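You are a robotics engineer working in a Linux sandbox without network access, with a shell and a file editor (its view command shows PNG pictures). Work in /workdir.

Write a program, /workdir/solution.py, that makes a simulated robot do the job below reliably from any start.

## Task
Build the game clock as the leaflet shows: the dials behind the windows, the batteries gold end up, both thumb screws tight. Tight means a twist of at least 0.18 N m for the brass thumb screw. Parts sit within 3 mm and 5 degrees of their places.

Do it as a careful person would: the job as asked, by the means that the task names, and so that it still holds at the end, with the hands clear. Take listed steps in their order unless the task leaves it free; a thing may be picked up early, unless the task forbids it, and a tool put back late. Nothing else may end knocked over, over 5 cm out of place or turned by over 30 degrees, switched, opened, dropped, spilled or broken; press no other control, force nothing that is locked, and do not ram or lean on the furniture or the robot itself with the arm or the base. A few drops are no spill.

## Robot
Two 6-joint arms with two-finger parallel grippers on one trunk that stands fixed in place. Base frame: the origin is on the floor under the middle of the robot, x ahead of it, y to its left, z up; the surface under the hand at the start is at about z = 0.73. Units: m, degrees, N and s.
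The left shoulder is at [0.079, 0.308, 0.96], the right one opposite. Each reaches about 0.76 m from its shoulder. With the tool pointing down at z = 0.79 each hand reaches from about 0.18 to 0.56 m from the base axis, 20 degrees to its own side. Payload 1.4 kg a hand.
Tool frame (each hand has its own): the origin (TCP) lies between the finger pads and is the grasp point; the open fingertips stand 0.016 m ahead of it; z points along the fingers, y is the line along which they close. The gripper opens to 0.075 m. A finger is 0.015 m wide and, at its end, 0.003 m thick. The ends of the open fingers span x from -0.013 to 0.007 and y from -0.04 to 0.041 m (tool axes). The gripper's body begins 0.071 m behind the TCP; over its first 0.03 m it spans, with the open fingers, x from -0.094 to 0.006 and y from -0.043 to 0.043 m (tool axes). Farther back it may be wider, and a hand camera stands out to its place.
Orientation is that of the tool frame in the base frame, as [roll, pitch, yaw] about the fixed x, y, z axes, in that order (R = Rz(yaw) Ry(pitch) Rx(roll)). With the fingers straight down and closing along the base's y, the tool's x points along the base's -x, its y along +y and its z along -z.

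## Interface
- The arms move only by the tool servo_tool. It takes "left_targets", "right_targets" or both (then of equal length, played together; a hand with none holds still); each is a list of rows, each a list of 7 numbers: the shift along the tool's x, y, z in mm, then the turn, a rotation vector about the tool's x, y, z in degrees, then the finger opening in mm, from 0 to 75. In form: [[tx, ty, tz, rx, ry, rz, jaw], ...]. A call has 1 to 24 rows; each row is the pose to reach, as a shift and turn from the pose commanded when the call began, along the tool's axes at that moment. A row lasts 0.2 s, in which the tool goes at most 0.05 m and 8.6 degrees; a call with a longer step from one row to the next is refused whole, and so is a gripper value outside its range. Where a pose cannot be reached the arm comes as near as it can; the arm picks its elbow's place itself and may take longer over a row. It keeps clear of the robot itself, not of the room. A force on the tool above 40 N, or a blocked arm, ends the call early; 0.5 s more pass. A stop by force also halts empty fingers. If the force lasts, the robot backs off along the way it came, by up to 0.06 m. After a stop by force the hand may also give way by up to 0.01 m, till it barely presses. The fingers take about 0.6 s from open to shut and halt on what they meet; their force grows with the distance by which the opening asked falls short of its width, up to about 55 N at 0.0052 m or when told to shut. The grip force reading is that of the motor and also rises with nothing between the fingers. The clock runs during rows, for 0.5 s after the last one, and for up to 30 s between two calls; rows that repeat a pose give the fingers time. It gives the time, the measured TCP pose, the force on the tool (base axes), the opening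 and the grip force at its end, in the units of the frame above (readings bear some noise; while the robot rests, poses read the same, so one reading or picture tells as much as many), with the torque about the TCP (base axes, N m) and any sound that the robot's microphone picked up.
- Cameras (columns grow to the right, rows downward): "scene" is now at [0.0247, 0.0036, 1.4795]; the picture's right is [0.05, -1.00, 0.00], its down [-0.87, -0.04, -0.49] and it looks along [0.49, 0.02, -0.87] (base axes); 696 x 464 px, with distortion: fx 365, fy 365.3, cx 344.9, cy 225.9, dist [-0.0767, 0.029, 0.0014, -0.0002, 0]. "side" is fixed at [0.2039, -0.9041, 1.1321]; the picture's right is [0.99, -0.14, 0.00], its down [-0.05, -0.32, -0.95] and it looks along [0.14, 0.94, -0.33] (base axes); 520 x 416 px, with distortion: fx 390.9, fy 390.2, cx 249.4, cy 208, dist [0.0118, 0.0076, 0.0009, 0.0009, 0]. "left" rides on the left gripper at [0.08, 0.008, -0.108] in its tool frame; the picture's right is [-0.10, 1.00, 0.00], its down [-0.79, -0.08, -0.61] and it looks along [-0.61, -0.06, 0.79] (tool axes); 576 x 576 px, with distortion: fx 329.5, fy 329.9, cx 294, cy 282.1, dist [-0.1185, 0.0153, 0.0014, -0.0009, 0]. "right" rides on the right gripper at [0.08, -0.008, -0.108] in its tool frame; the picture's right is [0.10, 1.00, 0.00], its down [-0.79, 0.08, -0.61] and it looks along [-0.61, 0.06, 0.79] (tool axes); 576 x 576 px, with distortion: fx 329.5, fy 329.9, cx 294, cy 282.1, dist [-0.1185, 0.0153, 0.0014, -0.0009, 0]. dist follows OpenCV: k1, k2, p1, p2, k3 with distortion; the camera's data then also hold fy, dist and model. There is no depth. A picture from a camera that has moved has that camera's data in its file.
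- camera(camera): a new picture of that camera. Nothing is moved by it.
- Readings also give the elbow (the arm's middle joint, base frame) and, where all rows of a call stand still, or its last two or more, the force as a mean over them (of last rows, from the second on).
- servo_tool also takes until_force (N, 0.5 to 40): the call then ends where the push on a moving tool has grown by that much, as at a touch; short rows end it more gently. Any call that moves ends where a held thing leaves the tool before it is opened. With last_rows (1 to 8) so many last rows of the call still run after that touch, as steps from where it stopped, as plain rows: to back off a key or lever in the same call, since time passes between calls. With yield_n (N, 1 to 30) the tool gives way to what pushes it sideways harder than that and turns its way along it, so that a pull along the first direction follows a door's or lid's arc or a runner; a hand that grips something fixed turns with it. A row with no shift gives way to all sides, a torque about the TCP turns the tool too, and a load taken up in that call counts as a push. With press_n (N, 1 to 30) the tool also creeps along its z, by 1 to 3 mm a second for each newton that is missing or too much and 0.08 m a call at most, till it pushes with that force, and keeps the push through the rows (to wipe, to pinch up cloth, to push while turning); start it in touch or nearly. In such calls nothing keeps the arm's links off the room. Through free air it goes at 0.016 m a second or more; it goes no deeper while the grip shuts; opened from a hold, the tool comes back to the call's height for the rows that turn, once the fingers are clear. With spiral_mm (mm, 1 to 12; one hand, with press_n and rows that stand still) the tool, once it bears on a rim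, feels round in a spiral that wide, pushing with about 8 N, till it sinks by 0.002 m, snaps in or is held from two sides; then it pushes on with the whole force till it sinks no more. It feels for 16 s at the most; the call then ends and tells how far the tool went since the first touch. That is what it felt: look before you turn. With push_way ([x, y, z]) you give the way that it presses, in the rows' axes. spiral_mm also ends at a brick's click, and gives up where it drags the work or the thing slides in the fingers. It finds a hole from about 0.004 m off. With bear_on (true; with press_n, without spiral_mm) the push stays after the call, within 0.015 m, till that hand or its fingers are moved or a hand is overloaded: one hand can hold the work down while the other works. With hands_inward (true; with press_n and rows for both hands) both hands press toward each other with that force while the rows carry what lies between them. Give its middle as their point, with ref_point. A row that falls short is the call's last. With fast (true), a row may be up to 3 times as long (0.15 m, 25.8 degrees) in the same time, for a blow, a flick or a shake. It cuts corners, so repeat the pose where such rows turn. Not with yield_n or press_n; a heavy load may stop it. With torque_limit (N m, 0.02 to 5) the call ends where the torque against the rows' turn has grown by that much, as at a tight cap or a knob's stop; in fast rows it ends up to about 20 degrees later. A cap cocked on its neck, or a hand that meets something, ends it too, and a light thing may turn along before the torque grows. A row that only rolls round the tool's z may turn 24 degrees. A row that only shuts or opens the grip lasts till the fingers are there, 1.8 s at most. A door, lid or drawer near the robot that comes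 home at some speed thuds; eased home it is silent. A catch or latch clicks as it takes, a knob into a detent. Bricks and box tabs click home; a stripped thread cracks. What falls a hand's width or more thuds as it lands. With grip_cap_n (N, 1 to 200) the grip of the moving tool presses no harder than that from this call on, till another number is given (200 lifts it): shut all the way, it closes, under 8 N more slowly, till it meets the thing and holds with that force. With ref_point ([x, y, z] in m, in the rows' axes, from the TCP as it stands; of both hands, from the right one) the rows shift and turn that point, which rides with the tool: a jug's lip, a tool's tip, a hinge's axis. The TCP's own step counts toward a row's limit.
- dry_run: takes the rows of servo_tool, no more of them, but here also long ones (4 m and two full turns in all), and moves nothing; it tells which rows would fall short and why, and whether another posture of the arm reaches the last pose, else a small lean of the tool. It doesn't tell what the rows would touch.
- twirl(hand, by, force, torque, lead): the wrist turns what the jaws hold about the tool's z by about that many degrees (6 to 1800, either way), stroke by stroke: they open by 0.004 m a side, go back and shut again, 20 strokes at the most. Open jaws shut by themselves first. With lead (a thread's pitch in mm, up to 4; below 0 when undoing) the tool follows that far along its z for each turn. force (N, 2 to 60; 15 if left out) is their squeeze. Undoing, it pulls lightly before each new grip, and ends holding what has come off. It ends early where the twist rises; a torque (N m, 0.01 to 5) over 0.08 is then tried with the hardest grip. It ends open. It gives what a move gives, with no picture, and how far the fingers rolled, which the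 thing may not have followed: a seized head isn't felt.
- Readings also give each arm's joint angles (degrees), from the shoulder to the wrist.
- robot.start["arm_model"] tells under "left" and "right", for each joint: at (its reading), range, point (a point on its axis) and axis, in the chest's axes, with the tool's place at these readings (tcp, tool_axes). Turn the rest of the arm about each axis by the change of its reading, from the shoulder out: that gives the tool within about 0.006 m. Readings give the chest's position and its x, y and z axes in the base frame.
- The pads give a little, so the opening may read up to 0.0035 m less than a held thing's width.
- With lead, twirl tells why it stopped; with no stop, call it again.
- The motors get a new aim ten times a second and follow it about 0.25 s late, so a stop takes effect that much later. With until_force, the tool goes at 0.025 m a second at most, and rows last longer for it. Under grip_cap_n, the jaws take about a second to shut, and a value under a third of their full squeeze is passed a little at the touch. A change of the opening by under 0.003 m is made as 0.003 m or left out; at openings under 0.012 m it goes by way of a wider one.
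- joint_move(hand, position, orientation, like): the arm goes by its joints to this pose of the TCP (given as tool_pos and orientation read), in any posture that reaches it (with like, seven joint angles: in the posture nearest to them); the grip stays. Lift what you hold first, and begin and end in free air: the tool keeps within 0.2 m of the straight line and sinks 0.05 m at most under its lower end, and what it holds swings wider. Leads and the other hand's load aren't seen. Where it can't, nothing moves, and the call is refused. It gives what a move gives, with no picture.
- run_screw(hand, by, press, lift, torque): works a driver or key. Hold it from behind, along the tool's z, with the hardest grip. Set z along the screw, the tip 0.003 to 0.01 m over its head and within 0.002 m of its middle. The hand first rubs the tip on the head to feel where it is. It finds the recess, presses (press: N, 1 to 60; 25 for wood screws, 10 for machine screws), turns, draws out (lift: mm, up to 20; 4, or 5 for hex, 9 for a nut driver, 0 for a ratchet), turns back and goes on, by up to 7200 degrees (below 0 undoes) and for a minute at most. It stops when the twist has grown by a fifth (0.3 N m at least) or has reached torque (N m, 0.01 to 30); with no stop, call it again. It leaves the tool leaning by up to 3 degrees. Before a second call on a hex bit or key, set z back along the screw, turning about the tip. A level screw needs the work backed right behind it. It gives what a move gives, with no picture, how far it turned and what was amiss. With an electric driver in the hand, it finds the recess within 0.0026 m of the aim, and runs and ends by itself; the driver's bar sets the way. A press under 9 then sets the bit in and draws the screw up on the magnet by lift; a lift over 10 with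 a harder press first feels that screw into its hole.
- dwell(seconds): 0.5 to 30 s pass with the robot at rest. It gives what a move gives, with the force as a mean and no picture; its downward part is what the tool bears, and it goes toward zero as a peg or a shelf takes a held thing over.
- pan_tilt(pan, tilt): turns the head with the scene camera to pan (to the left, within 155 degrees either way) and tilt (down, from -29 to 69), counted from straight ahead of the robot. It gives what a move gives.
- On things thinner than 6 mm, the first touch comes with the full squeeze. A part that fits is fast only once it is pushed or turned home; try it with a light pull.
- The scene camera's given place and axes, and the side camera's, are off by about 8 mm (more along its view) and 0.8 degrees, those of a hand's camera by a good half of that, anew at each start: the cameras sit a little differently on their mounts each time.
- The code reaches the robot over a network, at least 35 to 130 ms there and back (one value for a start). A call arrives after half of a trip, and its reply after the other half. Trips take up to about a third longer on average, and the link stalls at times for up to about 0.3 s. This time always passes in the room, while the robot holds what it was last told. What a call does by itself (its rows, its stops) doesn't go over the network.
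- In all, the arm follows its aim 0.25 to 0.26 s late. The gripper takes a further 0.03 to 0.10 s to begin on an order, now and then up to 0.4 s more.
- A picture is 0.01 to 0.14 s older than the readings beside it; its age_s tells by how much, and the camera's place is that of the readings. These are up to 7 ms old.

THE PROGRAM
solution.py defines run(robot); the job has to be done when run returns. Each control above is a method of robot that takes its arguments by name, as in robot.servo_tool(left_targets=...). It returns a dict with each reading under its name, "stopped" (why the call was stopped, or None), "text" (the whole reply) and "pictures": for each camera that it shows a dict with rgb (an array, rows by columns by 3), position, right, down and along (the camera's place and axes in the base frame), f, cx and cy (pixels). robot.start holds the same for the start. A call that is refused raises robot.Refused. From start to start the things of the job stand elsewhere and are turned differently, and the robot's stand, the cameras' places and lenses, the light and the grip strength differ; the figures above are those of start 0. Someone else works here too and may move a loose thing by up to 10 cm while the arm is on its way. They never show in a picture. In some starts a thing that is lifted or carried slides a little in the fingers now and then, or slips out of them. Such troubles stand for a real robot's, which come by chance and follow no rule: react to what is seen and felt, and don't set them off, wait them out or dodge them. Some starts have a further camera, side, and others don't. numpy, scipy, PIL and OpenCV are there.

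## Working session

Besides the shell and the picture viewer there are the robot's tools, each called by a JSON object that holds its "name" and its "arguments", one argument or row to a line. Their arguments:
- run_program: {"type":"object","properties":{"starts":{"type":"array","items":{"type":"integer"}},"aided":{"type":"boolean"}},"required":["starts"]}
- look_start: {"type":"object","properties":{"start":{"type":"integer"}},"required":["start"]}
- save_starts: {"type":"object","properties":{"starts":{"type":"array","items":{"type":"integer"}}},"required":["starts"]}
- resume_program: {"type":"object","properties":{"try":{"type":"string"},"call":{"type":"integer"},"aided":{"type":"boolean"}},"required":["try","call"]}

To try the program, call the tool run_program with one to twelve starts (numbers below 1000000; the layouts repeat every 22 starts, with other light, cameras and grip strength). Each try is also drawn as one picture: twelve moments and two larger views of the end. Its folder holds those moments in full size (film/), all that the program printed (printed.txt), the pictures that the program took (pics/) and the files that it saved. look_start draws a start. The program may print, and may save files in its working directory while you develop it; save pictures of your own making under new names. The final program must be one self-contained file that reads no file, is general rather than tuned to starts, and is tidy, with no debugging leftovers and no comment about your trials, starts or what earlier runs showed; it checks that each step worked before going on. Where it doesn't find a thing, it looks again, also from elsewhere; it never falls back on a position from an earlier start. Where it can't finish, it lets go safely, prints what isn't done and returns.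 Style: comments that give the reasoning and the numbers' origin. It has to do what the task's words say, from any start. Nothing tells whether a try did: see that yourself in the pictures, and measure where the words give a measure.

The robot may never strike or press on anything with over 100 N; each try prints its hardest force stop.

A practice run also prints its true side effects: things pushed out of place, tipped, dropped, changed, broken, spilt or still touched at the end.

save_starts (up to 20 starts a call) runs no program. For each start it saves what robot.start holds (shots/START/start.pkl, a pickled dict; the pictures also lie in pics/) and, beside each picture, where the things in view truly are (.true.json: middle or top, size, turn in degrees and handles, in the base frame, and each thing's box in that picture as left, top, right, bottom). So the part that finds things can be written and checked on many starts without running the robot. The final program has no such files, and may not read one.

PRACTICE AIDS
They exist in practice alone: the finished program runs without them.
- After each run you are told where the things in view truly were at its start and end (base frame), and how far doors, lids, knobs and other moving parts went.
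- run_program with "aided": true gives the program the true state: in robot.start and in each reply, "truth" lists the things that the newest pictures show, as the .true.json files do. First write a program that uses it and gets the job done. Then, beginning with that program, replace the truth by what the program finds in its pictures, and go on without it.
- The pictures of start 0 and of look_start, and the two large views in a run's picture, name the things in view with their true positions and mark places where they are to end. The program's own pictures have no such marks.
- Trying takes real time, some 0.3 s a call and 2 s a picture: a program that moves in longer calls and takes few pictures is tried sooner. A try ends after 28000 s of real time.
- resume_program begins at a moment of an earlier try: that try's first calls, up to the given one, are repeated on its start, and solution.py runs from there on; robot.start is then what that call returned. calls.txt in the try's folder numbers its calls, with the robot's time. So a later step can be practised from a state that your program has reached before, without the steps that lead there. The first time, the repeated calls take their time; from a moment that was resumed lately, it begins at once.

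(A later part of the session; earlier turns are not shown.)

View /workdir/v/a.png

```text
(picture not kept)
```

```bash
cd /workdir; cat src/40_vision.py
```

```text
# --------------------------------------------------------------------------------- vision

# Edges are sought in these mixtures of R, G and B; brightness counts little, since shadows
# change it too.
MIX = np.array([[1, -0.5, -0.5], [0, 0.87, -0.87], [0.2, 0.2, 0.2]], np.float32)
PAINT_MIX = np.array(list(PAINT.values())) @ MIX.T

# Typical looks of each colour in light, in shade and (brass) when it mirrors the table:
# log(R / G), log(B / G) and log(G / the table's G), each channel raised by 8 against noise.
LOOKS = {"table": ((-0.75, 0, 0), (-0.5, 0, 0.3), (-0.75, -0.03, -0.7), (-0.38, 0, 0.3)),
         "wood": ((0.5, -0.5, -0.6), (0.33, -0.3, -0.3), (0.5, -0.35, -1.3), (0.25, -0.3, -1.0)),
         "pine": ((0.08, -0.25, 0.6), (0.05, -0.35, -0.1), (0.05, -0.18, 0.7)),
         "brass": ((0.25, -1.2, 0.2), (0.2, -0.7, 0.5), (0.1, -1.2, -0.6), (-0.25, -0.9, -0.8),
                   (0.45, -0.95, -1.15)),
         "orange": ((0.75, -1.0, -0.2), (0.62, -0.55, 0.1)),
         "red": ((1.25, -0.05, -0.7), (0.8, 0, -0.2)),
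         "blue": ((-0.8, 0.8, -0.8), (-0.6, 0.5, -1.1)),
         "dark": ((0, 0.05, -0.9), (0, 0, -1.7), (-0.25, 0, -1.3), (-0.05, 0.03, -0.25)),
         "white": ((0, 0, 0.8), (-0.08, 0, 0.45), (0, 0.02, 0.25))}


# Seen this nearly end on, the side of a round part mirrors, and only its near end is of use.
END_ON = 16 * DEG


def colour_table():
    """The nearest look for each cell of a grid over the three logarithms (16 steps a unit)."""
    looks = np.array(sum(LOOKS.values(), ()))
    names = np.array([COLOURS.index(name) for name in LOOKS for _ in LOOKS[name]], np.uint8)
    ticks = np.arange(-40, 40) / 16
    return np.array([names[norm((grid([red], ticks, ticks)[:, None] - looks) * (1, 1, 0.3)).argmin(1)]
                     for red in ticks]).reshape(80, 80, 80)


def agreement():
    """What a label (column) says for a surface of a colour (row): 1 for it, below 0 against."""
    table = np.full((len(COLOURS), UNSEEN + 1), -1.0, np.float32)
    table[:, COLOURS.index("table")], table[:, UNSEEN] = -1.5, 0
    np.fill_diagonal(table, 1)
    mistakes = {"wood": dict(dark=0, orange=0.3, pine=-0.3), "pine": dict(white=0.3),
                "white": dict(pine=0, dark=-0.3), "orange": dict(wood=0, brass=0.3),
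                "brass": dict(wood=0, pine=0, dark=0, orange=0.25), "blue": dict(dark=0),
                "dark": dict(wood=-0.3, table=-0.5), "hole": dict(dark=1, wood=0),
                "thread": dict(white=2, dark=1, pine=1, brass=0)}
    for colour, labels in mistakes.items():
        table[COLOURS.index(colour), [COLOURS.index(label) for label in labels]] = list(labels.values())
    table[[COLOURS.index(colour) for colour in ("steel", "glass", "slot", "bezel")]] = 0
    return table


LABELS, AGREE = colour_table(), agreement()


class Lens:
    """A camera's optics, and what its pictures have told of its colour cast and exposure."""
    casts, exposure = (), PAINT["table"][1]

    def __init__(self, picture):
        self.f = np.array([picture["f"], picture["fy"]])
        self.centre = np.array([picture["cx"], picture["cy"]])
        self.dist = np.array(picture["dist"], float)
        self.size = np.array(picture["rgb"].shape[1::-1])

    def project(self, points):
        """Pixels of points in the camera's axes; those behind it land far outside."""
        depth = np.maximum(points[..., 2], 5 * MM)
        x, y = points[..., 0] / depth, points[..., 1] / depth
        k1, k2, p1, p2, k3 = self.dist
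        r = np.minimum(x * x + y * y, 4)
        gain = 1 + r * (k1 + r * (k2 + r * k3))
        seen = np.stack([x * gain + 2 * p1 * x * y + p2 * (r + 2 * x * x),
                         y * gain + 2 * p2 * x * y + p1 * (r + 2 * y * y)], -1)
        return np.where(depth[..., None] > 5 * MM, np.clip(seen, -3, 3), -3) * self.f + self.centre

    def rays(self, pixels):
        K = np.array([[self.f[0], 0, self.centre[0]], [0, self.f[1], self.centre[1]], Z])
        flat = cv2.undistortPointsIter(np.asarray(pixels, float).reshape(-1, 1, 2), K, self.dist,
                                       None, None, (cv2.TERM_CRITERIA_COUNT, 15, 0))
        return np.c_[flat[:, 0], np.ones(len(flat))]


def lookup(image, pixels):
    """An image's values at pixels; its border stands for everything outside."""
    u = np.clip(pixels[..., 0] + 0.5, 0, image.shape[1] - 1).astype(int)
    v = np.clip(pixels[..., 1] + 0.5, 0, image.shape[0] - 1).astype(int)
    return image[v, u]


def cast(scene, rays):
    """Casts camera rays at (shape, pose) pairs; what they miss is taken for table."""
    depth, colour, face = np.full(len(rays), 9.0), np.zeros(len(rays), int), np.zeros(len(rays), int)
    ways = unit(rays)
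    for shape, T in scene:
        middle = apply(T, shape.middle)
        near = np.flatnonzero(norm(middle - ways * (ways @ middle)[:, None]) < shape.radius)
        if len(near):
            found = shape.cast(inv(T)[:3, 3], rays[near] @ T[:3, :3])
            first = found[0] < depth[near]
            depth[near[first]], colour[near[first]], face[near[first]] = (a[first] for a in found)
    return depth, colour, face


class View:
    """One picture, with its colours sorted out and the robot's own hand masked."""

    def __init__(self, picture, lens):
        self.lens = lens
        rgb = cv2.GaussianBlur(picture["rgb"].astype(np.float32), (0, 0), 0.7)
        # The grey gripper body fills the bottom middle of every picture: the white reference.
        height, width = rgb.shape[:2]
        grey = rgb[-height // 10:, 2 * width // 5:3 * width // 5].mean((0, 1))
        lens.casts += (grey / grey[1],)
        rgb /= np.median(lens.casts, 0)
        log = np.log(rgb + 8)
        red, blue = log[..., 0] - log[..., 1], log[..., 2] - log[..., 1]
        teal = rgb[::4, ::4, 1][(red[::4, ::4] < -0.45) & (np.abs(blue[::4, ::4]) < 0.2)]
        if len(teal) > 800:
            lens.exposure = float(np.median(teal))
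        self.exposure = lens.exposure  # DEV
        self.features = rgb @ MIX.T * np.float32(PAINT["table"][1] / lens.exposure)
        cells = (np.clip(a * 16 + 40.5, 0, 79).astype(np.uint8)
                 for a in (red, blue, log[..., 1] - np.float32(np.log(lens.exposure + 8))))
        self.light = cv2.dilate(self.features[..., 2], np.ones((5, 5)))
        self.colours = LABELS[tuple(cells)]
        self.labels = self.colours

    def hide(self, mask):
        self.labels = np.where(mask, np.uint8(UNSEEN), self.colours)

    def marks(self, shape, T, others):
        """The edges of a shape at pose T that should show, among the other things.

        Returns points on them, the direction across each and the step of colour that way. A
        crease within one colour has a step of unknown sign, and so has mirroring steel.
        """
        pixel = norm(apply(T, shape.middle)) / self.lens.f[0]
        piece, spot, way = shape.edges(inv(T)[:3, 3], pixel * np.clip(shape.radius / pixel / 25, 3, 8))
        points = shape.place(piece, spot)
        seen = apply(T, points)
        keep = lookup(self.labels, self.lens.project(seen)) != UNSEEN
        if shape.round.all() and abs(unit(seen.mean(0)) @ T[:3, 2]) > np.cos(END_ON):
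            keep &= norm(seen) < norm(seen).min() + 13 * MM
        keep = np.flatnonzero(keep)
        seen = seen[keep]
        across = unit(np.cross(seen, way[keep] @ T[:3, :3].T))
        ray, aside = seen / seen[:, 2:], across * 1.3 / self.lens.f[0]
        found = cast([(shape, T)] + others, np.vstack([ray, ray - aside, ray + aside]))
        depth, colour, face = (a.reshape(3, -1) for a in found)
        # Where no table lies behind a thing, it is mostly a light wall or the leaflet.
        beyond = lookup(self.colours, self.lens.project(np.array([ray - 4 * aside, ray + 4 * aside])))
        colour[1:][(depth[1:] >= 9) & (beyond == COLOURS.index("white"))] = COLOURS.index("white")
        plain = colour[1] == colour[2]
        shows = ~plain | (face[1] != face[2]) | (np.abs(depth[1] - depth[2]) > 8 * MM)
        shows &= depth[0] > seen[:, 2] - 0.6 * MM
        step = PAINT_MIX[colour[2]] - PAINT_MIX[colour[1]] * ~plain[:, None]
        plain |= (colour[1:] == COLOURS.index("steel")).any(0)
        keep = keep[shows]
        self.dev = piece[keep], spot[keep]  # DEV
        return points[keep], across[shows] @ T[:3, :3], step[shows], plain[shows]

    def slopes(self, T, points, across):
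        """Where marks fall, their normals there, and how far a small motion moves them."""
        seen = apply(T, points)
        pixels = self.lens.project(seen)
        by_axis = (self.lens.project(seen[:, None] + T[:3, :3].T * 1e-5) - pixels[:, None]) / 1e-5
        along = np.einsum("nk,nkp->np", np.cross(across, seen @ T[:3, :3]), by_axis)
        normals = unit(along[:, ::-1] * (1, -1))
        normals *= np.sign(np.einsum("nk,nkp,np->n", across, by_axis, normals))[:, None]
        slope = np.einsum("nkp,np->nk", by_axis, normals)
        return pixels, normals, np.c_[slope, np.cross(points, slope)]

    def crossings(self, pixels, normals, step, plain, reach):
        """Edges of the right colour step along each normal: offsets and strengths (0 to 1)."""
        offsets = np.arange(-reach - 1.5, reach + 1.6, 0.5)
        profile = 0
        for aside in (-1.2, 0, 1.2):
            at = (pixels + aside * normals[:, ::-1] * (1, -1))[:, None] + offsets[:, None] * normals[:, None]
            profile = profile + cv2.remap(self.features, at.astype(np.float32), None, cv2.INTER_LINEAR,
                                          borderMode=cv2.BORDER_REPLICATE) / 3
        rise = np.einsum("nsk,nk->ns", profile[:, 4:] - profile[:, :-4], unit(step))
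        rise[plain] = np.abs(rise[plain])
        before, here, after = rise[:, :-2], rise[:, 1:-1], rise[:, 2:]
        # Steps under 2 are grain; a third of the expected step counts in full.
        full = np.clip(norm(step) / 3, 6, 18)[:, None]
        strength = np.clip((here - 2) / full, 0, 1) * (here >= before) * (here > after)
        fine = 0.25 * np.clip((before - after) / np.minimum(before - 2 * here + after, -1e-6), -1, 1)
        return offsets[3:-3] + fine, strength

    def search(self, T, marks, prior, rng):
        """The motion within the prior that lays the most marks on edges (cross-entropy search)."""
        points, across, step, plain = (m[::len(m) // 200 + 1] for m in marks)
        pixels, normals, J = self.slopes(T, points, across)
        doubt = np.sqrt(np.einsum("ni,ij,nj->n", J, prior, J).mean())
        if doubt < 0.6:
            return np.zeros(6)
        reach = int(min(3.5 * doubt + 2, 45))
        strength = self.crossings(pixels, normals, step, plain, reach)[1] * np.where(plain, 0.4, 1)[:, None]
        root = np.linalg.cholesky(prior)
        J, mean, scatter = J @ root, np.zeros(6), np.eye(6) * 1.5
        for _ in range(6):
            blur = max(0.35 * np.sqrt(np.einsum("ni,ij,nj->n", J, scatter, J).mean()), 0.7)
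            bell = np.exp(-0.5 * (np.arange(-int(6 * blur), int(6 * blur) + 1) / (2 * blur)) ** 2)
            near = np.minimum(cv2.filter2D(strength, -1, bell[None], borderType=cv2.BORDER_CONSTANT), 1)
            tries = np.vstack([mean, rng.multivariate_normal(mean, scatter, 400)])
            column = np.clip((tries @ J.T + reach) * 2 + 0.5, 0, near.shape[1] - 1).astype(int)
            score = 60 * near[np.arange(len(J)), column].mean(1) - 0.5 * norm(tries) ** 2
            best = tries[np.argsort(-score)[:24]]
            mean, scatter = best[:8].mean(0), np.cov(best.T) + 0.05 * scatter
        return root @ mean

    def align(self, marker, T, prior, rng):
        """Fits a pose near T (with this covariance) to the edges that marker(pose) names.

        Returns the motion from T, the edges' information on it (matrix, vector), the share of
        the clear marks that were found and their number; None if too little of the thing shows.
        """
        marks = marker(T)
        if len(marks[0]) < 10:
            return None
        motion = self.search(T, marks, prior, rng)
        if motion.any():
            marks = marker(T @ nudge(motion))
        points, across, step, plain = marks
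        # An edge has to show if its colours differ well, unless it lies in deep shade.
        lit = lookup(self.light, self.lens.project(apply(T @ nudge(motion), points))) > 17
        clear = ~plain & (norm(step) > 25) & lit
        if clear.sum() < 8:
            return None
        stiffness = np.linalg.inv(prior)
        for reach, soft in ((4, 1.5), (3, 1.0), (2, 0.7), (2, 0.5), (2, 0.5)):
            pixels, normals, J = self.slopes(T @ nudge(motion), points, across)
            offsets, strength = self.crossings(pixels, normals, step, plain, reach)
            pick = np.arange(len(J)), (strength * np.exp(-(offsets / reach) ** 2)).argmax(1)
            offsets, strength = offsets[pick], strength[pick]
            # A mark is good to 0.7 px. Beyond 60 marks, more of them share the same errors.
            weight = strength * np.where(plain, 0.4, 1) / (1 + (offsets / soft) ** 2)
            weight /= 0.7 ** 2 * max(1, weight.sum() / 60)
            matrix = J.T @ (J * weight[:, None])
            vector = J.T @ (weight * offsets) + matrix @ motion
            motion = np.linalg.solve(matrix + stiffness, vector)
        self.fit = pixels, normals, offsets, strength, marks  # DEV
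        # A long thing that has slid along itself misses only its ends, so the direction in
        # which the fewest edges are found counts as much as all the others.
        found = (strength > 0.3) & (np.abs(offsets) < 1.2) & clear
        A, B = (normals[m].T @ normals[m] + 1.5 * np.eye(2) for m in (clear, found))
        weakest = np.linalg.eigvals(np.linalg.solve(A, B)).real.min()
        return motion, matrix, vector, (found.sum() / clear.sum() + weakest) / 2, clear.sum()

    def match(self, shape, T, labels):
        """The area (px) of a shape at poses T whose colours agree with the labels, less that
        of the colours that don't. Only faces turned away are taken as hidden."""
        seen = apply(T, shape.skin)
        facing = np.maximum(-np.sum(seen * (shape.normal @ np.swapaxes(T[..., :3, :3], -1, -2)), -1), 0)
        area = shape.area * facing * self.lens.f.prod() / norm(seen) ** 3
        return np.sum(area * AGREE[shape.tint, lookup(labels, self.lens.project(seen))], -1)

    def outline(self, shape, T, margin):
        """A mask of all that a shape covers, grown by a margin (px)."""
        mask = np.zeros(self.labels.shape, np.uint8)
        seen = apply(T, shape.body)
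        if seen[:, 2].max() > 0.02:
            hull = cv2.convexHull(self.lens.project(seen[seen[:, 2] > 0.02]).round().astype(np.int32))
            cv2.fillConvexPoly(mask, hull, 1)
            cv2.polylines(mask, [hull], True, 1, 2 * margin + 1)
        return mask > 0

    def check(self, shape, T, others):
        """Compares the picture's colours with a shape at pose T.

        Returns how well they agree on its visible part (up to 1), how much of its main colour
        lies unexplained just outside it (as a share of that part), and that part's share.
        """
        pixels = self.lens.project(apply(T, shape.body))
        low, high = np.clip([pixels.min(0), pixels.max(0)], -0.3 * self.lens.size, 1.3 * self.lens.size)
        step = max((high - low).max() / 44, 0.7)
        ticks = [np.arange(a - 5 * step, b + 5 * step, step) for a, b in zip(low, high)]
        pixels = grid(*ticks)
        rays, label = self.lens.rays(pixels), lookup(self.labels, pixels)
        (depth, colour, _), behind = cast([(shape, T)], rays), cast(others, rays)[0]
        covers = (depth < 9).reshape(len(ticks[0]), -1).astype(np.uint8)
        shows = (depth < behind + MM) & (depth < 9) & (label != UNSEEN)
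        telling = shows & AGREE[colour].any(1)
        if not telling.any():
            return 1, 0, shows.sum() / (covers.sum() + 1)
        fringe = (cv2.dilate(covers, np.ones((11, 11))) > cv2.dilate(covers, np.ones((3, 3)))).ravel()
        spill = fringe & (behind >= 9) & (label == shape.colour[0])
        return AGREE[colour, label][telling].mean(), spill.sum() / telling.sum(), shows.sum() / covers.sum()

    def guess(self, kind, rest, colour, blob, labels, camera, rng):
        """The places and turns on the table at which a kind, lying so, best explains a blob:
        (score, pose) of the best, and of the best that is turned clearly otherwise."""
        shape, sign = SHAPES[kind], COLOURS.index(colour)
        key = apply(rest, shape.skin[shape.tint == sign].mean(0))
        way = camera[:3, :3] @ self.lens.rays(blob.mean(0))[0]
        spot = camera[:3, 3] + way * (TABLE + key[2] - camera[2, 3]) / min(way[2], -0.05)
        size = np.r_[[0.25 * shape.skin[shape.tint == sign].std(0).max() + MM] * 2, 0.2]
        # Each eighth of a turn has its own search, so that no direction is lost early.
        sectors = 1 if kind in ROUND and abs(rest[2, 2]) > 0.99 else 8
        best = np.c_[np.tile(spot[:2], (sectors, 1)), np.arange(sectors) * np.pi / 4]
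        for shrink in (1.8, 1.2, 0.7, 0.4, 0.2):
            tries = best[:, None] + rng.normal(0, size * shrink, (len(best), 14, 3)) * (np.arange(14) > 0)[:, None]
            poses = pose(about(Z, tries[..., 2]), tries * (1, 1, 0) + TABLE * Z) @ shifted(rest, -key * (1, 1, 0))
            score = self.match(shape, inv(camera) @ poses, labels)
            pick = np.arange(len(best)), score.argmax(1)
            best, poses, score = tries[pick], poses[pick], score[pick]
            if shrink == 1.2:
                best = best[np.argsort(-score)[:4]]
        first = score.argmax()
        period = 1 if kind in ROUND + ("movement", "case", "closed case") else 2
        turned = np.flatnonzero(np.cos(period * (best[:, 2] - best[first, 2])) < 0.8)
        return [(score[i], poses[i]) for i in [first, *turned[np.argsort(-score[turned])[:1]]]]
```

```bash
cd /workdir/dev; python vw.py 033_start20 21 | head; python vw.py 033_start3 69 70 86 87 88 89 | grep -v "new\|holder\|battery\|plunger\|screw\|rocker\|top"
```

```text
56 looks
look 21
     case old sc -0.06 sup 0.51 ag -0.02 sp 0.00 sh 0.80 [ 1.28 -0.61  0.97  0.   -0.1   0.1 ]
     case old sc -0.06 sup 0.51 ag -0.02 sp 0.00 sh 0.80 [ 1.28 -0.61  0.97  0.   -0.1   0.1 ]
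     case old sc -0.06 sup 0.52 ag -0.03 sp 0.00 sh 0.80 [ 1.36 -0.57  0.96  0.05 -0.06  0.01]
239 looks
look 69
     case old sc 1.00 sup 1.00 ag 0.55 sp 0.00 sh 0.24 [-0.33  0.03 -0.08  0.01  0.03 -0.03]
     movement old sc 0.45 sup 0.69 ag 0.94 sp 0.14 sh 0.77 [-0.2  -0.16 -0.14 -0.03  0.01 -0.04]
     case old sc 0.99 sup 1.00 ag 0.54 sp 0.01 sh 0.24 [ 0.02  0.16 -0.17  0.03  0.04  0.05]
     movement old sc 0.44 sup 0.68 ag 0.95 sp 0.14 sh 0.77 [-0.18 -0.18 -0.06  0.   -0.02 -0.03]
look 70
     case old sc 1.00 sup 1.00 ag 0.89 sp 0.08 sh 0.10 [-0.39  1.06 -0.93  0.18 -0.06 -0.16]
     movement old sc 0.99 sup 0.99 ag 0.81 sp 0.02 sh 0.95 [-0.29  0.36 -0.63  0.   -0.06  0.15]
     case old sc 1.00 sup 1.00 ag 0.92 sp 0.06 sh 0.09 [-0.17 -0.05 -0.01  0.01 -0.07 -0.07]
look 86
     case old sc 0.74 sup 0.74 ag 0.69 sp 0.00 sh 0.39 [-0.96  0.38 -0.22  0.26  0.05  0.11]
     movement old sc 0.36 sup 0.36 ag 0.96 sp 0.00 sh 0.78 [ 0.02 -1.01  1.65 -0.43 -0.42  0.27]
     pane old sc 0.93 sup 0.93 ag 1.00 sp 0.00 sh 0.92 [-0.14  0.07  0.07  0.26 -0.09  0.1 ]
     case old sc 0.73 sup 0.73 ag 0.69 sp 0.00 sh 0.39 [ 0.06  0.2   0.15  0.03 -0.   -0.02]
     case old sc 0.75 sup 0.75 ag 0.64 sp 0.00 sh 0.39 [ 0.14  0.32  0.16  0.08 -0.01 -0.03]
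     movement old sc 0.37 sup 0.37 ag 0.96 sp 0.00 sh 0.78 [ 0.04 -0.95  1.72 -0.54 -0.35  0.14]
     movement old sc 0.37 sup 0.37 ag 0.96 sp 0.00 sh 0.81 [ 2.86 -2.13  4.25 -1.31 -3.77 -0.61]
look 87
     case old sc 0.74 sup 0.74 ag 0.88 sp 0.00 sh 0.69 [-0.57 -0.72 -0.07 -0.21  0.12  0.11]
     movement old sc 0.80 sup 0.80 ag 0.98 sp 0.01 sh 0.25 [-0.68 -1.58  0.43  0.16 -0.1  -0.39]
     movement old sc 0.47 sup 0.47 ag 0.92 sp 0.02 sh 1.00 [ 0.24 -2.6   2.86 -0.73 -0.23  0.03]
     pane old sc 0.98 sup 0.98 ag 1.00 sp 0.00 sh 0.55 [-0.31 -0.27  0.11 -0.07  0.01  0.05]
     case old sc 0.74 sup 0.74 ag 0.88 sp 0.00 sh 0.69 [-0.57 -0.72 -0.07 -0.21  0.12  0.11]
     case old sc 0.85 sup 0.85 ag 0.89 sp 0.00 sh 0.69 [-0.45 -1.15 -0.1  -0.53  0.02 -0.  ]
     movement old sc 0.46 sup 0.46 ag 0.97 sp 0.02 sh 0.24 [-0.11  0.03  0.29  0.01 -0.17 -0.03]
     movement old sc 0.28 sup 0.28 ag 0.95 sp 0.00 sh 1.00 [ 0.02 -0.42  0.27  0.89  0.18  0.03]
     movement old sc 0.72 sup 0.72 ag 0.85 sp 0.01 sh 0.97 [-1.14 -7.31  4.73 -5.15  1.18  0.14]
     pane old sc 0.94 sup 0.94 ag 1.00 sp 0.00 sh 0.56 [ 0.01 -0.01  0.02 -0.    0.    0.04]
look 88
     case old sc 0.73 sup 0.73 ag 0.68 sp 0.00 sh 0.33 [-0.07 -1.21 -0.05  0.17 -0.05  0.14]
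     movement old sc 0.86 sup 0.89 ag 0.92 sp 0.00 sh 0.46 [-0.18 -3.21 -0.43 -0.08  0.01  0.39]
     movement old sc 0.55 sup 0.55 ag 0.95 sp 0.00 sh 0.77 [-0.27 -0.76 -1.81 -0.27 -0.05 -0.32]
     pane old sc 0.77 sup 0.77 ag 1.00 sp 0.00 sh 0.72 [ 0.19 -1.52 -0.03  0.03 -0.04  0.12]
     case old sc 0.74 sup 0.74 ag 0.68 sp 0.00 sh 0.33 [ 0.26 -1.34  0.11  0.13 -0.06  0.08]
     case old sc 0.75 sup 0.75 ag 0.70 sp 0.00 sh 0.33 [ 0.26 -1.39  0.17  0.1  -0.03  0.08]
     movement old sc 0.86 sup 0.89 ag 0.92 sp 0.00 sh 0.46 [-0.18 -3.21 -0.43 -0.08  0.01  0.39]
     movement old sc -0.10 sup 0.26 ag 0.91 sp 0.00 sh 0.77 [ 0.13  0.89 -1.13 -0.68 -0.25  0.52]
     pane old sc 0.24 sup 0.46 ag 1.00 sp 0.00 sh 0.68 [-0.4   0.68  0.02 -0.07  0.1   0.37]
look 89
     case old sc 0.78 sup 0.78 ag 0.81 sp 0.00 sh 0.70 [ 0.7   0.94  0.48  0.11 -0.03  0.05]
     movement old sc 0.97 sup 0.97 ag 0.92 sp 0.00 sh 0.51 [ 0.12  0.66 -0.06  0.07 -0.08 -0.06]
     movement old sc 0.84 sup 0.84 ag 0.91 sp 0.00 sh 1.00 [ 0.49  3.82 -0.62  0.59 -0.07 -0.34]
     pane old sc 0.05 sup 0.05 ag 1.00 sp 0.00 sh 0.37 [-0.13 -0.24 -0.31 -0.05  0.05  0.11]
     case old sc 0.07 sup 0.55 ag 0.75 sp 0.00 sh 0.70 [ 0.48 -1.27  0.59 -0.08 -0.17 -0.35]
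     case old sc 0.78 sup 0.78 ag 0.77 sp 0.00 sh 0.70 [ 0.22 -2.33  0.76 -0.02 -0.02  0.27]
     movement old sc 0.97 sup 0.97 ag 0.92 sp 0.00 sh 0.52 [ 0.02 -0.18  0.25 -0.04 -0.2  -0.05]
     pane old sc 1.00 sup 1.00 ag 1.00 sp 0.00 sh 0.40 [ 0.02 -0.01  0.04 -0.01 -0.01 -0.02]
```

View /workdir/v/a.png

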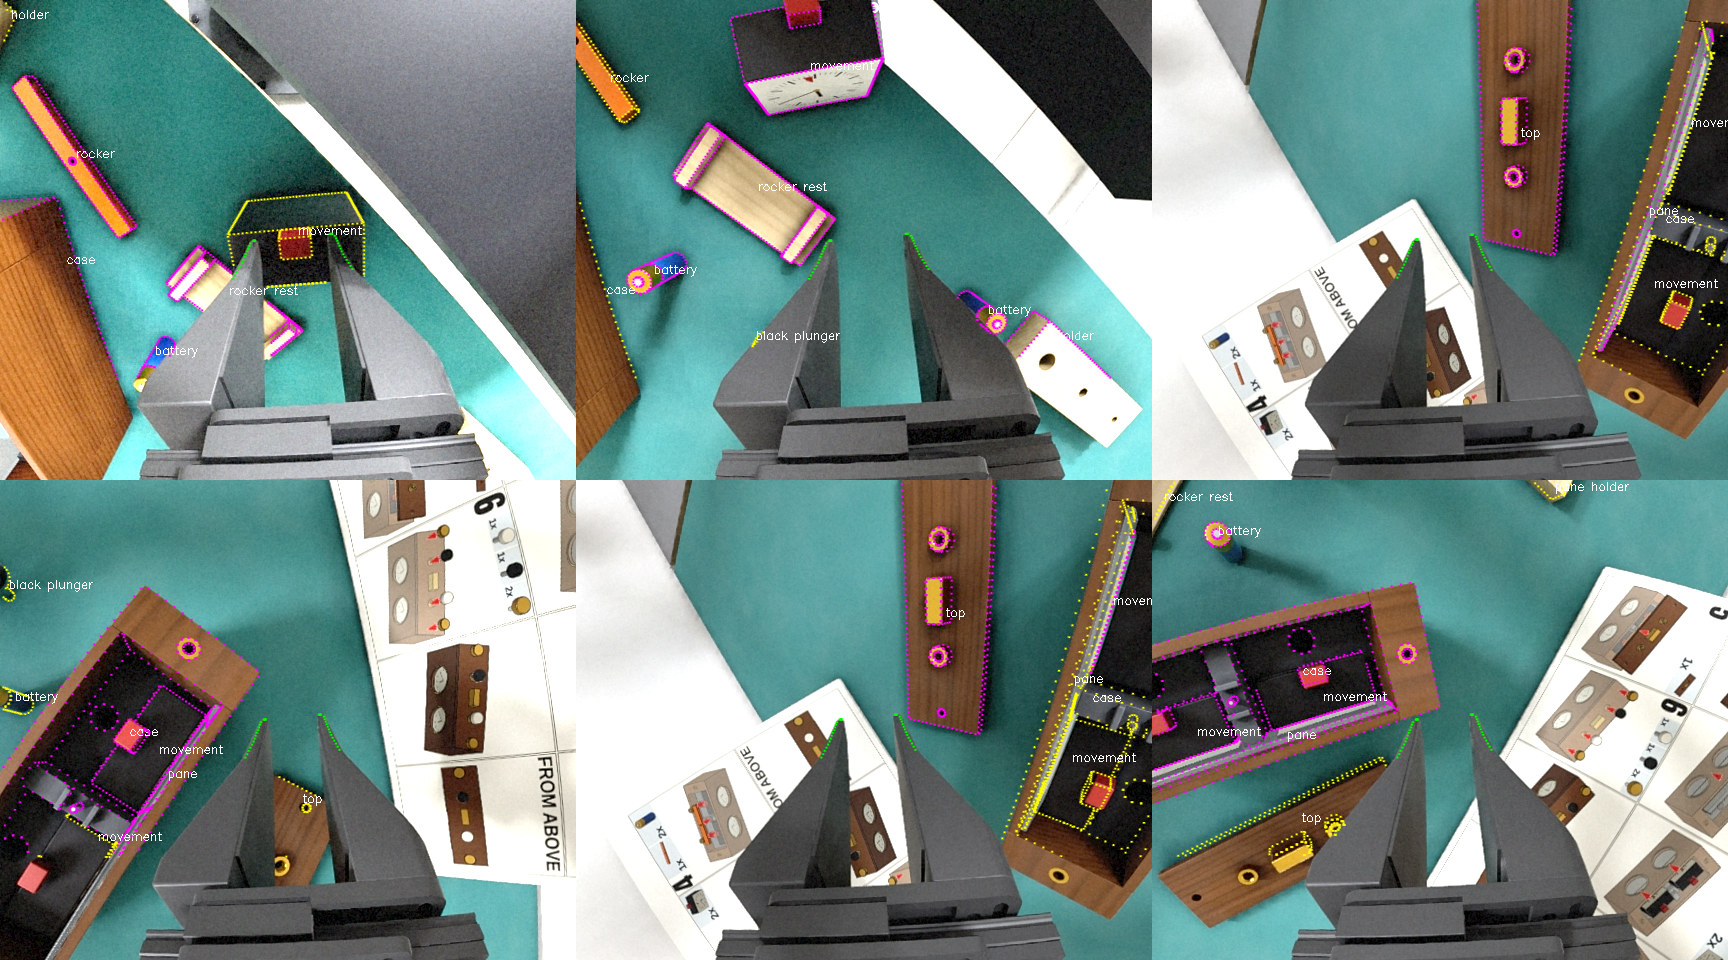

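```bash
cd /workdir/runs; awk '/part 11/{c++} c>=1 && c<=4' 033_start21/log.txt | cut -c1-130 | grep -v "miss\|anchor" | tail -32; echo; awk '/part 11/{c++} c>=1 && c<=10' 033_start12/log.txt | cut -c1-130 | grep -v "miss\|anchor\|look [01]" | awk '/peck/{n++; if(n>4 && $2%9) next} {print}' | head -80
```

```text
  hold True False case True [-0.3, -0.1, -0.6, -0.1, 0.5, 0.0]
  peck 3 mouth 8.9 drop 0.0 [-2.0, -1.9, 4.3, -0.6, 1.0, 0.0]
  peck 4 mouth 8.9 drop 0.0 [0.6, 0.6, 4.7, -0.1, 0.5, 0.0]
  peck 5 mouth 8.9 drop 0.0 [0.1, 0.9, 4.6, -0.0, 0.4, 0.0]
  peck 6 mouth 8.9 drop 0.0 [2.2, -0.3, 4.3, 0.1, 0.3, 0.0]
  hold True False case True [-0.2, -0.1, -0.4, -0.1, 0.3, 0.0]
  peck 7 mouth 8.9 drop 0.0 [0.4, -0.3, 4.6, -0.2, 0.5, 0.0]
  peck 8 mouth 8.9 drop 0.0 [-0.5, 0.3, 4.5, 0.3, 0.5, 0.0]
  peck 9 mouth 8.9 drop 0.0 [0.2, -0.3, 4.4, 0.3, 0.3, 0.0]
  peck 10 mouth 8.9 drop 0.0 [-1.4, -0.5, 4.5, -0.0, 0.9, 0.0]
  hold True False case True [-0.1, -0.1, -0.2, -0.1, 0.2, 0.0]
  peck 11 mouth 8.9 drop 0.0 [-1.3, -0.1, 4.0, 0.2, 1.2, 0.0]
  peck 12 mouth 8.9 drop 0.0 [-1.1, 0.7, 4.1, -0.1, 0.9, 0.0]
  peck 13 mouth 8.9 drop 0.0 [-0.9, -0.1, 3.9, 0.1, 0.7, 0.0]
  peck 14 mouth 8.9 drop 0.0 [4.1, 0.6, 4.2, 0.5, -0.2, 0.0]
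  hold True False case True [0.3, -0.0, 0.0, -0.1, -0.3, -0.0]
  peck 15 mouth 8.9 drop 0.0 [-1.4, 2.6, 4.2, 0.4, 0.4, 0.0]
  peck 16 mouth 8.9 drop 0.0 [-0.5, 0.1, 4.5, 0.7, 1.3, 0.0]
  peck 17 mouth 8.9 drop 0.0 [1.4, -0.9, 4.4, -0.2, 0.5, 0.0]
  peck 18 mouth 8.9 drop 0.0 [-1.3, 1.5, 4.4, 0.2, 1.1, 0.0]
  hold True False case True [-0.7, -0.0, -0.5, -0.1, 0.4, 0.0]
  peck 19 mouth 8.9 drop 0.0 [0.5, -2.0, 3.6, 0.2, 1.1, 0.0]
  peck 20 mouth 8.9 drop 0.0 [0.3, -0.2, 3.4, -0.0, 0.0, 0.0]
  hold True False case True [-0.2, -0.0, -0.5, -0.1, 0.3, 0.0]
  depth [0.2, -0.0, 3.0, -0.0, 0.3, 0.0]
  seated False False 0 [0.0, -0.0, 0.0, 0.0, -0.0, 0.0]
  seated False False 0 [0.0, 0.0, 0.0, 0.0, -0.0, 0.0]
Trouble: the screw is not in its seat.
== the screw (part 11) | call 471 look 133 t 820 cpu 106
Trouble: not found: screw.
== the screw (part 11) | call 542 look 151 t 960 cpu 114
Trouble: not found: screw.

== the screw (part 11) | call 871 look 207 t 1515 cpu 126
screw right cost 0.3 9 tilt 45/20 skew 0 t 1406.4
  look 2 True False [-1.8, 0.2, 3.0, 1.8, -4.9, 0.7]
  width 22.4 of 23.6, 53 N
  hold True False case False [5.6, -0.1, -4.3, 0.1, -9.5, -0.0]
  hold True False case True [-1.2, -0.1, 0.4, -0.0, 0.1, -0.0]
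  hold True False case True [-0.1, -0.0, 0.1, -0.0, -0.0, -0.0]
  peck 0 mouth 8.9 drop 0.0 [-0.5, 1.0, 1.1, 0.2, 0.1, 0.0]
  hold True False case True [0.1, -0.0, 0.2, -0.0, -0.2, -0.0]
  depth [-0.8, 1.5, 1.3, 0.4, 0.2, 0.0]
  seated False False 0 [0.0, 0.0, -0.0, 0.0, -0.0, 0.0]
  seated False False 0 [0.0, 0.0, -0.0, 0.0, -0.0, 0.0]
Trouble: the screw is not in its seat.
== the screw (part 11) | call 905 look 217 t 1568 cpu 129
Trouble: not found: screw.
== the screw (part 11) | call 974 look 235 t 1701 cpu 138
Trouble: not found: screw.
== the screw (part 11) | call 1047 look 253 t 1834 cpu 145
Trouble: not found: screw.
== the screw (part 11) | call 1119 look 271 t 1970 cpu 153
Trouble: not found: screw.
== the screw (part 11) | call 1187 look 289 t 2099 cpu 161
Trouble: not found: screw.
== the screw (part 11) | call 1258 look 307 t 2230 cpu 168
Trouble: not found: screw.
== the screw (part 11) | call 1327 look 325 t 2353 cpu 175
Trouble: not found: screw.
== the screw (part 11) | call 1399 look 343 t 2489 cpu 182
Trouble: not found: screw.
== the screw (part 11) | call 1468 look 361 t 2617 cpu 189
Trouble: not found: screw.
```

```bash
cd /workdir/runs; awk '/part 1[01]/{c++} c>=1' 033_start21/log.txt | cut -c1-130 | grep -v "miss\|anchor" | head -42; echo; awk '/part 10/{c++} c>=1' 033_start12/log.txt | cut -c1-130 | grep -v "miss\|anchor\|look [01]" | awk '/peck/{if($2%13) next} /hold/{h++; if(h>3) next} /==/{h=0} {print}' | head -64
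```

```text
== the screw (part 10) | call 373 look 106 t 660 cpu 96
screw left cost 0.3 15 tilt 46/20 skew 0 t 659.5
  look 0 True False [0.1, 0.0, 0.1, 0.0, 0.0, 0.0]
  look 1 True False [-0.1, -0.0, 0.0, 0.0, 0.1, 0.0]
  look 2 True False [-1.9, 0.9, 3.5, 9.0, -3.4, 3.3]
Trouble: the screw lies otherwise than it seemed.
== the screw (part 10) | call 383 look 109 t 675 cpu 97
screw left cost 0.6 15 tilt 36/30 skew 0 t 674.7
  look 0 True False [-0.0, -0.1, 0.2, 0.0, 0.0, 0.0]
  look 1 True False [-0.2, 0.0, 0.0, 0.1, 0.5, 0.1]
  look 2 True False [-0.2, 0.1, 0.0, 0.2, 0.5, 0.1]
  width 22.2 of 23.6, 50 N
  hold True False case True [0.8, -0.2, -2.8, 0.0, -1.2, -0.0]
  hold True False case True [-0.3, 0.0, 1.4, 0.0, -0.4, 0.0]
  hold True False case True [0.2, 0.0, 0.6, 0.0, -0.3, 0.0]
  peck 0 mouth 8.9 drop 0.0 [0.0, -0.7, -1.0, -0.4, 0.1, 0.0]
  hold True False case True [0.2, 0.0, 0.4, 0.0, -0.3, 0.0]
  depth [0.2, -0.6, -0.8, -0.5, 0.3, 0.0]
  seated True False 3 [0.2, -0.3, 1.7, 0.2, 0.2, 0.0]
== the screw (part 11) | call 408 look 117 t 716 cpu 100
screw left cost 1.9 23 tilt 19/50 skew 0 t 715.7
  look 0 True False [2.4, -0.5, -1.4, -5.5, 5.4, -6.6]
Trouble: the screw lies otherwise than it seemed.
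== the screw (part 11) | call 414 look 118 t 728 cpu 101
screw left cost 1.8 23 tilt 27/40 skew 0 t 728.5
  look 0 True False [-0.3, -0.1, 0.4, 0.0, 0.7, 0.0]
  look 1 True False [-0.4, -0.0, 1.1, 0.1, 0.8, 0.1]
  look 2 True False [-0.5, -0.1, 1.5, 0.0, 1.0, 0.0]
  width 22.2 of 23.6, 50 N
  hold True False case True [-0.7, -0.2, -1.1, -0.1, 1.7, 0.0]
  hold True False case True [-1.0, -0.1, -0.9, -0.2, 0.6, 0.0]
  hold True False case True [-0.3, -0.1, -0.7, -0.2, 0.6, 0.0]
  peck 0 mouth 8.9 drop 0.0 [0.3, 0.5, 5.1, -0.1, 0.2, 0.0]
  peck 1 mouth 8.9 drop 0.0 [-1.6, 1.1, 4.7, 0.1, 0.5, 0.0]
  peck 2 mouth 8.9 drop 0.0 [-0.4, -0.3, 4.7, -0.0, 0.9, 0.0]
  hold True False case True [-0.3, -0.1, -0.6, -0.1, 0.5, 0.0]
  peck 3 mouth 8.9 drop 0.0 [-2.0, -1.9, 4.3, -0.6, 1.0, 0.0]
  peck 4 mouth 8.9 drop 0.0 [0.6, 0.6, 4.7, -0.1, 0.5, 0.0]
  peck 5 mouth 8.9 drop 0.0 [0.1, 0.9, 4.6, -0.0, 0.4, 0.0]
  peck 6 mouth 8.9 drop 0.0 [2.2, -0.3, 4.3, 0.1, 0.3, 0.0]
  hold True False case True [-0.2, -0.1, -0.4, -0.1, 0.3, 0.0]
  peck 7 mouth 8.9 drop 0.0 [0.4, -0.3, 4.6, -0.2, 0.5, 0.0]

screw left cost 0.3 1 tilt 45/20 skew 0 t 610.9
  look 2 True False [-1.2, -0.4, 2.7, 2.1, -3.9, 0.8]
  width 22.1 of 23.6, 53 N
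  hold True False case False [6.6, -0.1, -1.3, 0.1, -10.6, -0.0]
  hold True False case False [-0.4, -0.3, 2.7, 0.1, -1.2, -0.0]
  hold True False case True [0.1, 0.0, 1.9, -0.1, 0.1, 0.0]
  peck 0 mouth 8.9 drop 0.0 [-0.3, -3.2, 8.9, -0.9, 0.3, 0.0]
  peck 13 mouth 8.9 drop 0.0 [2.0, -0.7, 7.2, -0.6, -0.2, 0.0]
  peck 26 mouth 8.9 drop 0.0 [1.5, 0.3, 6.6, -0.4, -0.3, 0.0]
  peck 39 mouth 8.9 drop 0.0 [1.3, 0.6, 7.1, -0.1, 0.2, 0.0]
Trouble: the screw does not go in.
screw left cost 0.5 3 tilt 17/30 skew 0 t 787.7
  peck 0 mouth 8.9 drop 0.0 [-0.1, -0.1, 3.5, -0.1, -0.1, 0.0]
  peck 13 mouth 8.9 drop 0.0 [-0.7, -1.6, 3.8, -0.7, 0.2, 0.0]
  peck 26 mouth 8.9 drop 0.0 [-0.1, -0.8, 4.1, -0.5, 0.0, 0.0]
  peck 39 mouth 8.9 drop 0.0 [-1.6, -2.5, 4.2, -1.3, 0.2, 0.0]
Trouble: the screw does not go in.
screw left cost 1.5 0 tilt 16/30 skew 0 t 905.5
  peck 0 mouth 8.9 drop 0.0 [0.8, -0.7, 5.3, -0.3, -0.3, 0.0]
  peck 13 mouth 8.9 drop 0.0 [0.3, -0.5, 5.0, -0.3, 0.2, 0.0]
  peck 26 mouth 8.9 drop 0.0 [-0.2, -0.7, 5.1, -0.3, 0.7, 0.0]
  peck 39 mouth 8.9 drop 0.0 [-3.8, 0.2, 5.4, -0.4, 0.8, 0.0]
Trouble: the screw does not go in.
screw left cost 2.6 3 tilt 16/30 skew 0 t 1034.1
  peck 0 mouth 8.9 drop 0.0 [-0.2, -1.2, 4.4, -0.3, 0.2, 0.0]
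  peck 13 mouth 8.9 drop 0.0 [-0.0, -1.4, 4.8, -0.9, 0.3, 0.0]
  peck 26 mouth 8.9 drop 0.0 [1.0, -0.3, 4.6, -0.3, 0.0, 0.0]
  peck 39 mouth 8.9 drop 0.0 [-0.1, -1.1, 4.7, -0.7, 0.1, 0.0]
Trouble: the screw does not go in.
screw left cost 3.6 0 tilt 15/30 skew 0 t 1151.7
  peck 0 mouth 8.9 drop 0.0 [0.7, -0.6, 6.6, -0.1, -0.2, 0.0]
  peck 13 mouth 8.9 drop 0.0 [1.7, -0.0, 5.8, 0.1, -0.1, 0.0]
  peck 26 mouth 8.9 drop 0.0 [0.4, 1.7, 5.3, 0.4, 0.6, 0.0]
  peck 39 mouth 8.9 drop 0.0 [3.1, -2.3, 4.9, -0.7, 0.0, 0.0]
Trouble: the screw does not go in.
screw left cost 4.7 3 tilt 16/30 skew 0 t 1279.6
  peck 0 mouth 8.9 drop 0.0 [-1.0, -1.2, 4.5, -0.4, 0.4, 0.0]
  peck 13 mouth 8.9 drop 0.0 [-0.3, -0.8, 4.9, -0.6, 0.4, 0.0]
  peck 26 mouth 8.9 drop 0.0 [-2.6, -0.1, 5.0, -0.5, 0.9, 0.0]
  peck 39 mouth 8.9 drop 0.0 [-1.4, -0.7, 5.0, -0.8, 0.5, 0.0]
Trouble: the screw does not go in.
screw left cost 5.7 0 tilt 15/30 skew 0 t 1397.1
  peck 0 mouth 8.9 drop 0.0 [0.8, -0.9, 7.0, -0.4, -0.3, 0.0]
  peck 13 mouth 8.9 drop 0.0 [0.3, 0.4, 6.4, 0.1, 0.4, 0.0]
  peck 26 mouth 8.9 drop 0.0 [0.9, 0.7, 5.9, 0.2, 0.4, 0.0]
  peck 39 mouth 8.9 drop 0.0 [3.2, -1.1, -2.5, 0.1, -0.0, 0.0]
  depth [-0.6, -1.2, -1.8, 0.1, 2.6, 0.0]
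  seated True False 3 [0.2, -0.2, 0.9, 0.1, 0.1, 0.0]
== the screw (part 11) | call 871 look 207 t 1515 cpu 126
screw right cost 0.3 9 tilt 45/20 skew 0 t 1406.4
  look 2 True False [-1.8, 0.2, 3.0, 1.8, -4.9, 0.7]
  width 22.4 of 23.6, 53 N
  hold True False case False [5.6, -0.1, -4.3, 0.1, -9.5, -0.0]
  hold True False case True [-1.2, -0.1, 0.4, -0.0, 0.1, -0.0]
  hold True False case True [-0.1, -0.0, 0.1, -0.0, -0.0, -0.0]
  peck 0 mouth 8.9 drop 0.0 [-0.5, 1.0, 1.1, 0.2, 0.1, 0.0]
  depth [-0.8, 1.5, 1.3, 0.4, 0.2, 0.0]
  seated False False 0 [0.0, 0.0, -0.0, 0.0, -0.0, 0.0]
  seated False False 0 [0.0, 0.0, -0.0, 0.0, -0.0, 0.0]
Trouble: the screw is not in its seat.
== the screw (part 11) | call 905 look 217 t 1568 cpu 129
Trouble: not found: screw.
== the screw (part 11) | call 974 look 235 t 1701 cpu 138
Trouble: not found: screw.
```

```bash
cd /workdir/dev; grep -n "^==" ../runs/033_start12/log.txt | sed -n 14,17p; python vw.py 033_start12 208:190,130,200 209:190,130,200 210:190,130,200 213:190,130,200 214:190,130,200 215:190,130,200 | grep "screw\|look"; cp ../v/a.png ../v/b.png;  python vw.py 033_start12 208:190,130,200 209:190,130,200 210:190,130,200 213:190,130,200 214:190,130,200 215:190,130,200 raw q >/dev/null; python -c "
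import cv2,numpy as np
a,b=cv2.imread('../v/a.png'),cv2.imread('../v/b.png')
cv2.imwrite('../v/a.png',cv2.resize(np.vstack([np.hstack([x[:576],x[576:]]) for x in (a,b)]),None,fx=.55,fy=.55,interpolation=cv2.INTER_AREA))"
```

```text
192:== the screw (part 10) | call 376 look 105 t 648 cpu 87
254:== the screw (part 10) | call 460 look 123 t 792 cpu 94
309:== the screw (part 10) | call 526 look 136 t 910 cpu 99
366:== the screw (part 10) | call 599 look 151 t 1039 cpu 107
415 looks
look 208
     screw old sc 1.00 sup 1.00 ag 0.99 sp 0.02 sh 1.00 [ 0.31  0.89 -1.18  0.12 -0.02  0.29]
look 209
     screw old sc 0.78 sup 0.78 ag 0.97 sp 0.01 sh 1.00 [ 0.22  0.66 -0.96  0.24  0.07  0.16]
     screw old sc 0.78 sup 0.78 ag 0.97 sp 0.01 sh 1.00 [ 0.21  0.73 -0.95  0.25  0.09  0.2 ]
     screw new0 0 sc 0.86 sup 0.89 ag 0.98 sp 0.03 sh 1.00 [ 11.18   1.46   0.54   4.09 -22.71  -9.43]
     screw new0 0 sc 0.68 sup 0.71 ag 0.96 sp 0.04 sh 1.00 [-6.84  2.15 -5.1   2.4   4.7   1.99]
     screw new1 0 sc 0.63 sup 0.67 ag 0.98 sp 0.04 sh 1.00 [-5.83 -0.52 -3.61 -0.52  8.68  0.11]
     screw new1 0 sc 0.67 sup 0.71 ag 0.98 sp 0.04 sh 1.00 [ 5.29 -0.25 -3.6  -0.02 -7.66 -0.1 ]
look 210
     screw old sc 0.54 sup 0.54 ag 0.86 sp 0.04 sh 0.83 [ 2.04 -0.01 -0.31 -0.15 -2.64 -0.01]
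     screw old sc 0.54 sup 0.54 ag 0.87 sp 0.04 sh 0.83 [ 2.11 -0.02 -0.39 -0.15 -2.81 -0.01]
     screw old sc 1.00 sup 1.00 ag 0.95 sp 0.05 sh 0.86 [ 5.6  -0.12 -4.55  0.11 -9.49 -0.01]
look 213
     screw old sc 0.73 sup 0.73 ag 0.98 sp 0.00 sh 0.86 [ 0.13 -0.04  0.22 -0.05 -0.16 -0.  ]
     screw old sc 0.73 sup 0.73 ag 0.98 sp 0.00 sh 0.86 [ 0.13 -0.04  0.22 -0.05 -0.16 -0.  ]
     screw old sc 0.72 sup 0.72 ag 0.96 sp 0.00 sh 0.84 [-0.15 -0.05  3.37  0.08  0.34 -0.  ]
look 214
     screw old sc -0.42 sup 0.14 ag -0.01 sp 0.00 sh 1.00 [ 1.6   0.11  0.57  0.06  0.2  -0.03]
     screw old sc -0.42 sup 0.14 ag -0.01 sp 0.00 sh 1.00 [ 0.88 -0.03  0.05  0.03  0.52 -0.01]
     screw old sc -0.50 sup 0.06 ag -0.01 sp 0.00 sh 1.00 [ 1.05 -1.08  0.31  0.92  0.89 -0.  ]
look 215
     screw old sc -0.45 sup 0.14 ag -0.04 sp 0.00 sh 0.99 [-1.01  0.27 -0.51  0.   -0.47 -0.02]
     screw old sc -0.44 sup 0.15 ag -0.04 sp 0.00 sh 0.99 [-0.73  0.06 -0.26 -0.04 -0.46  0.  ]
     screw old sc -0.42 sup 0.18 ag -0.05 sp 0.00 sh 1.00 [ 1.44 -1.48 -2.97  0.47 -5.52  0.03]
```

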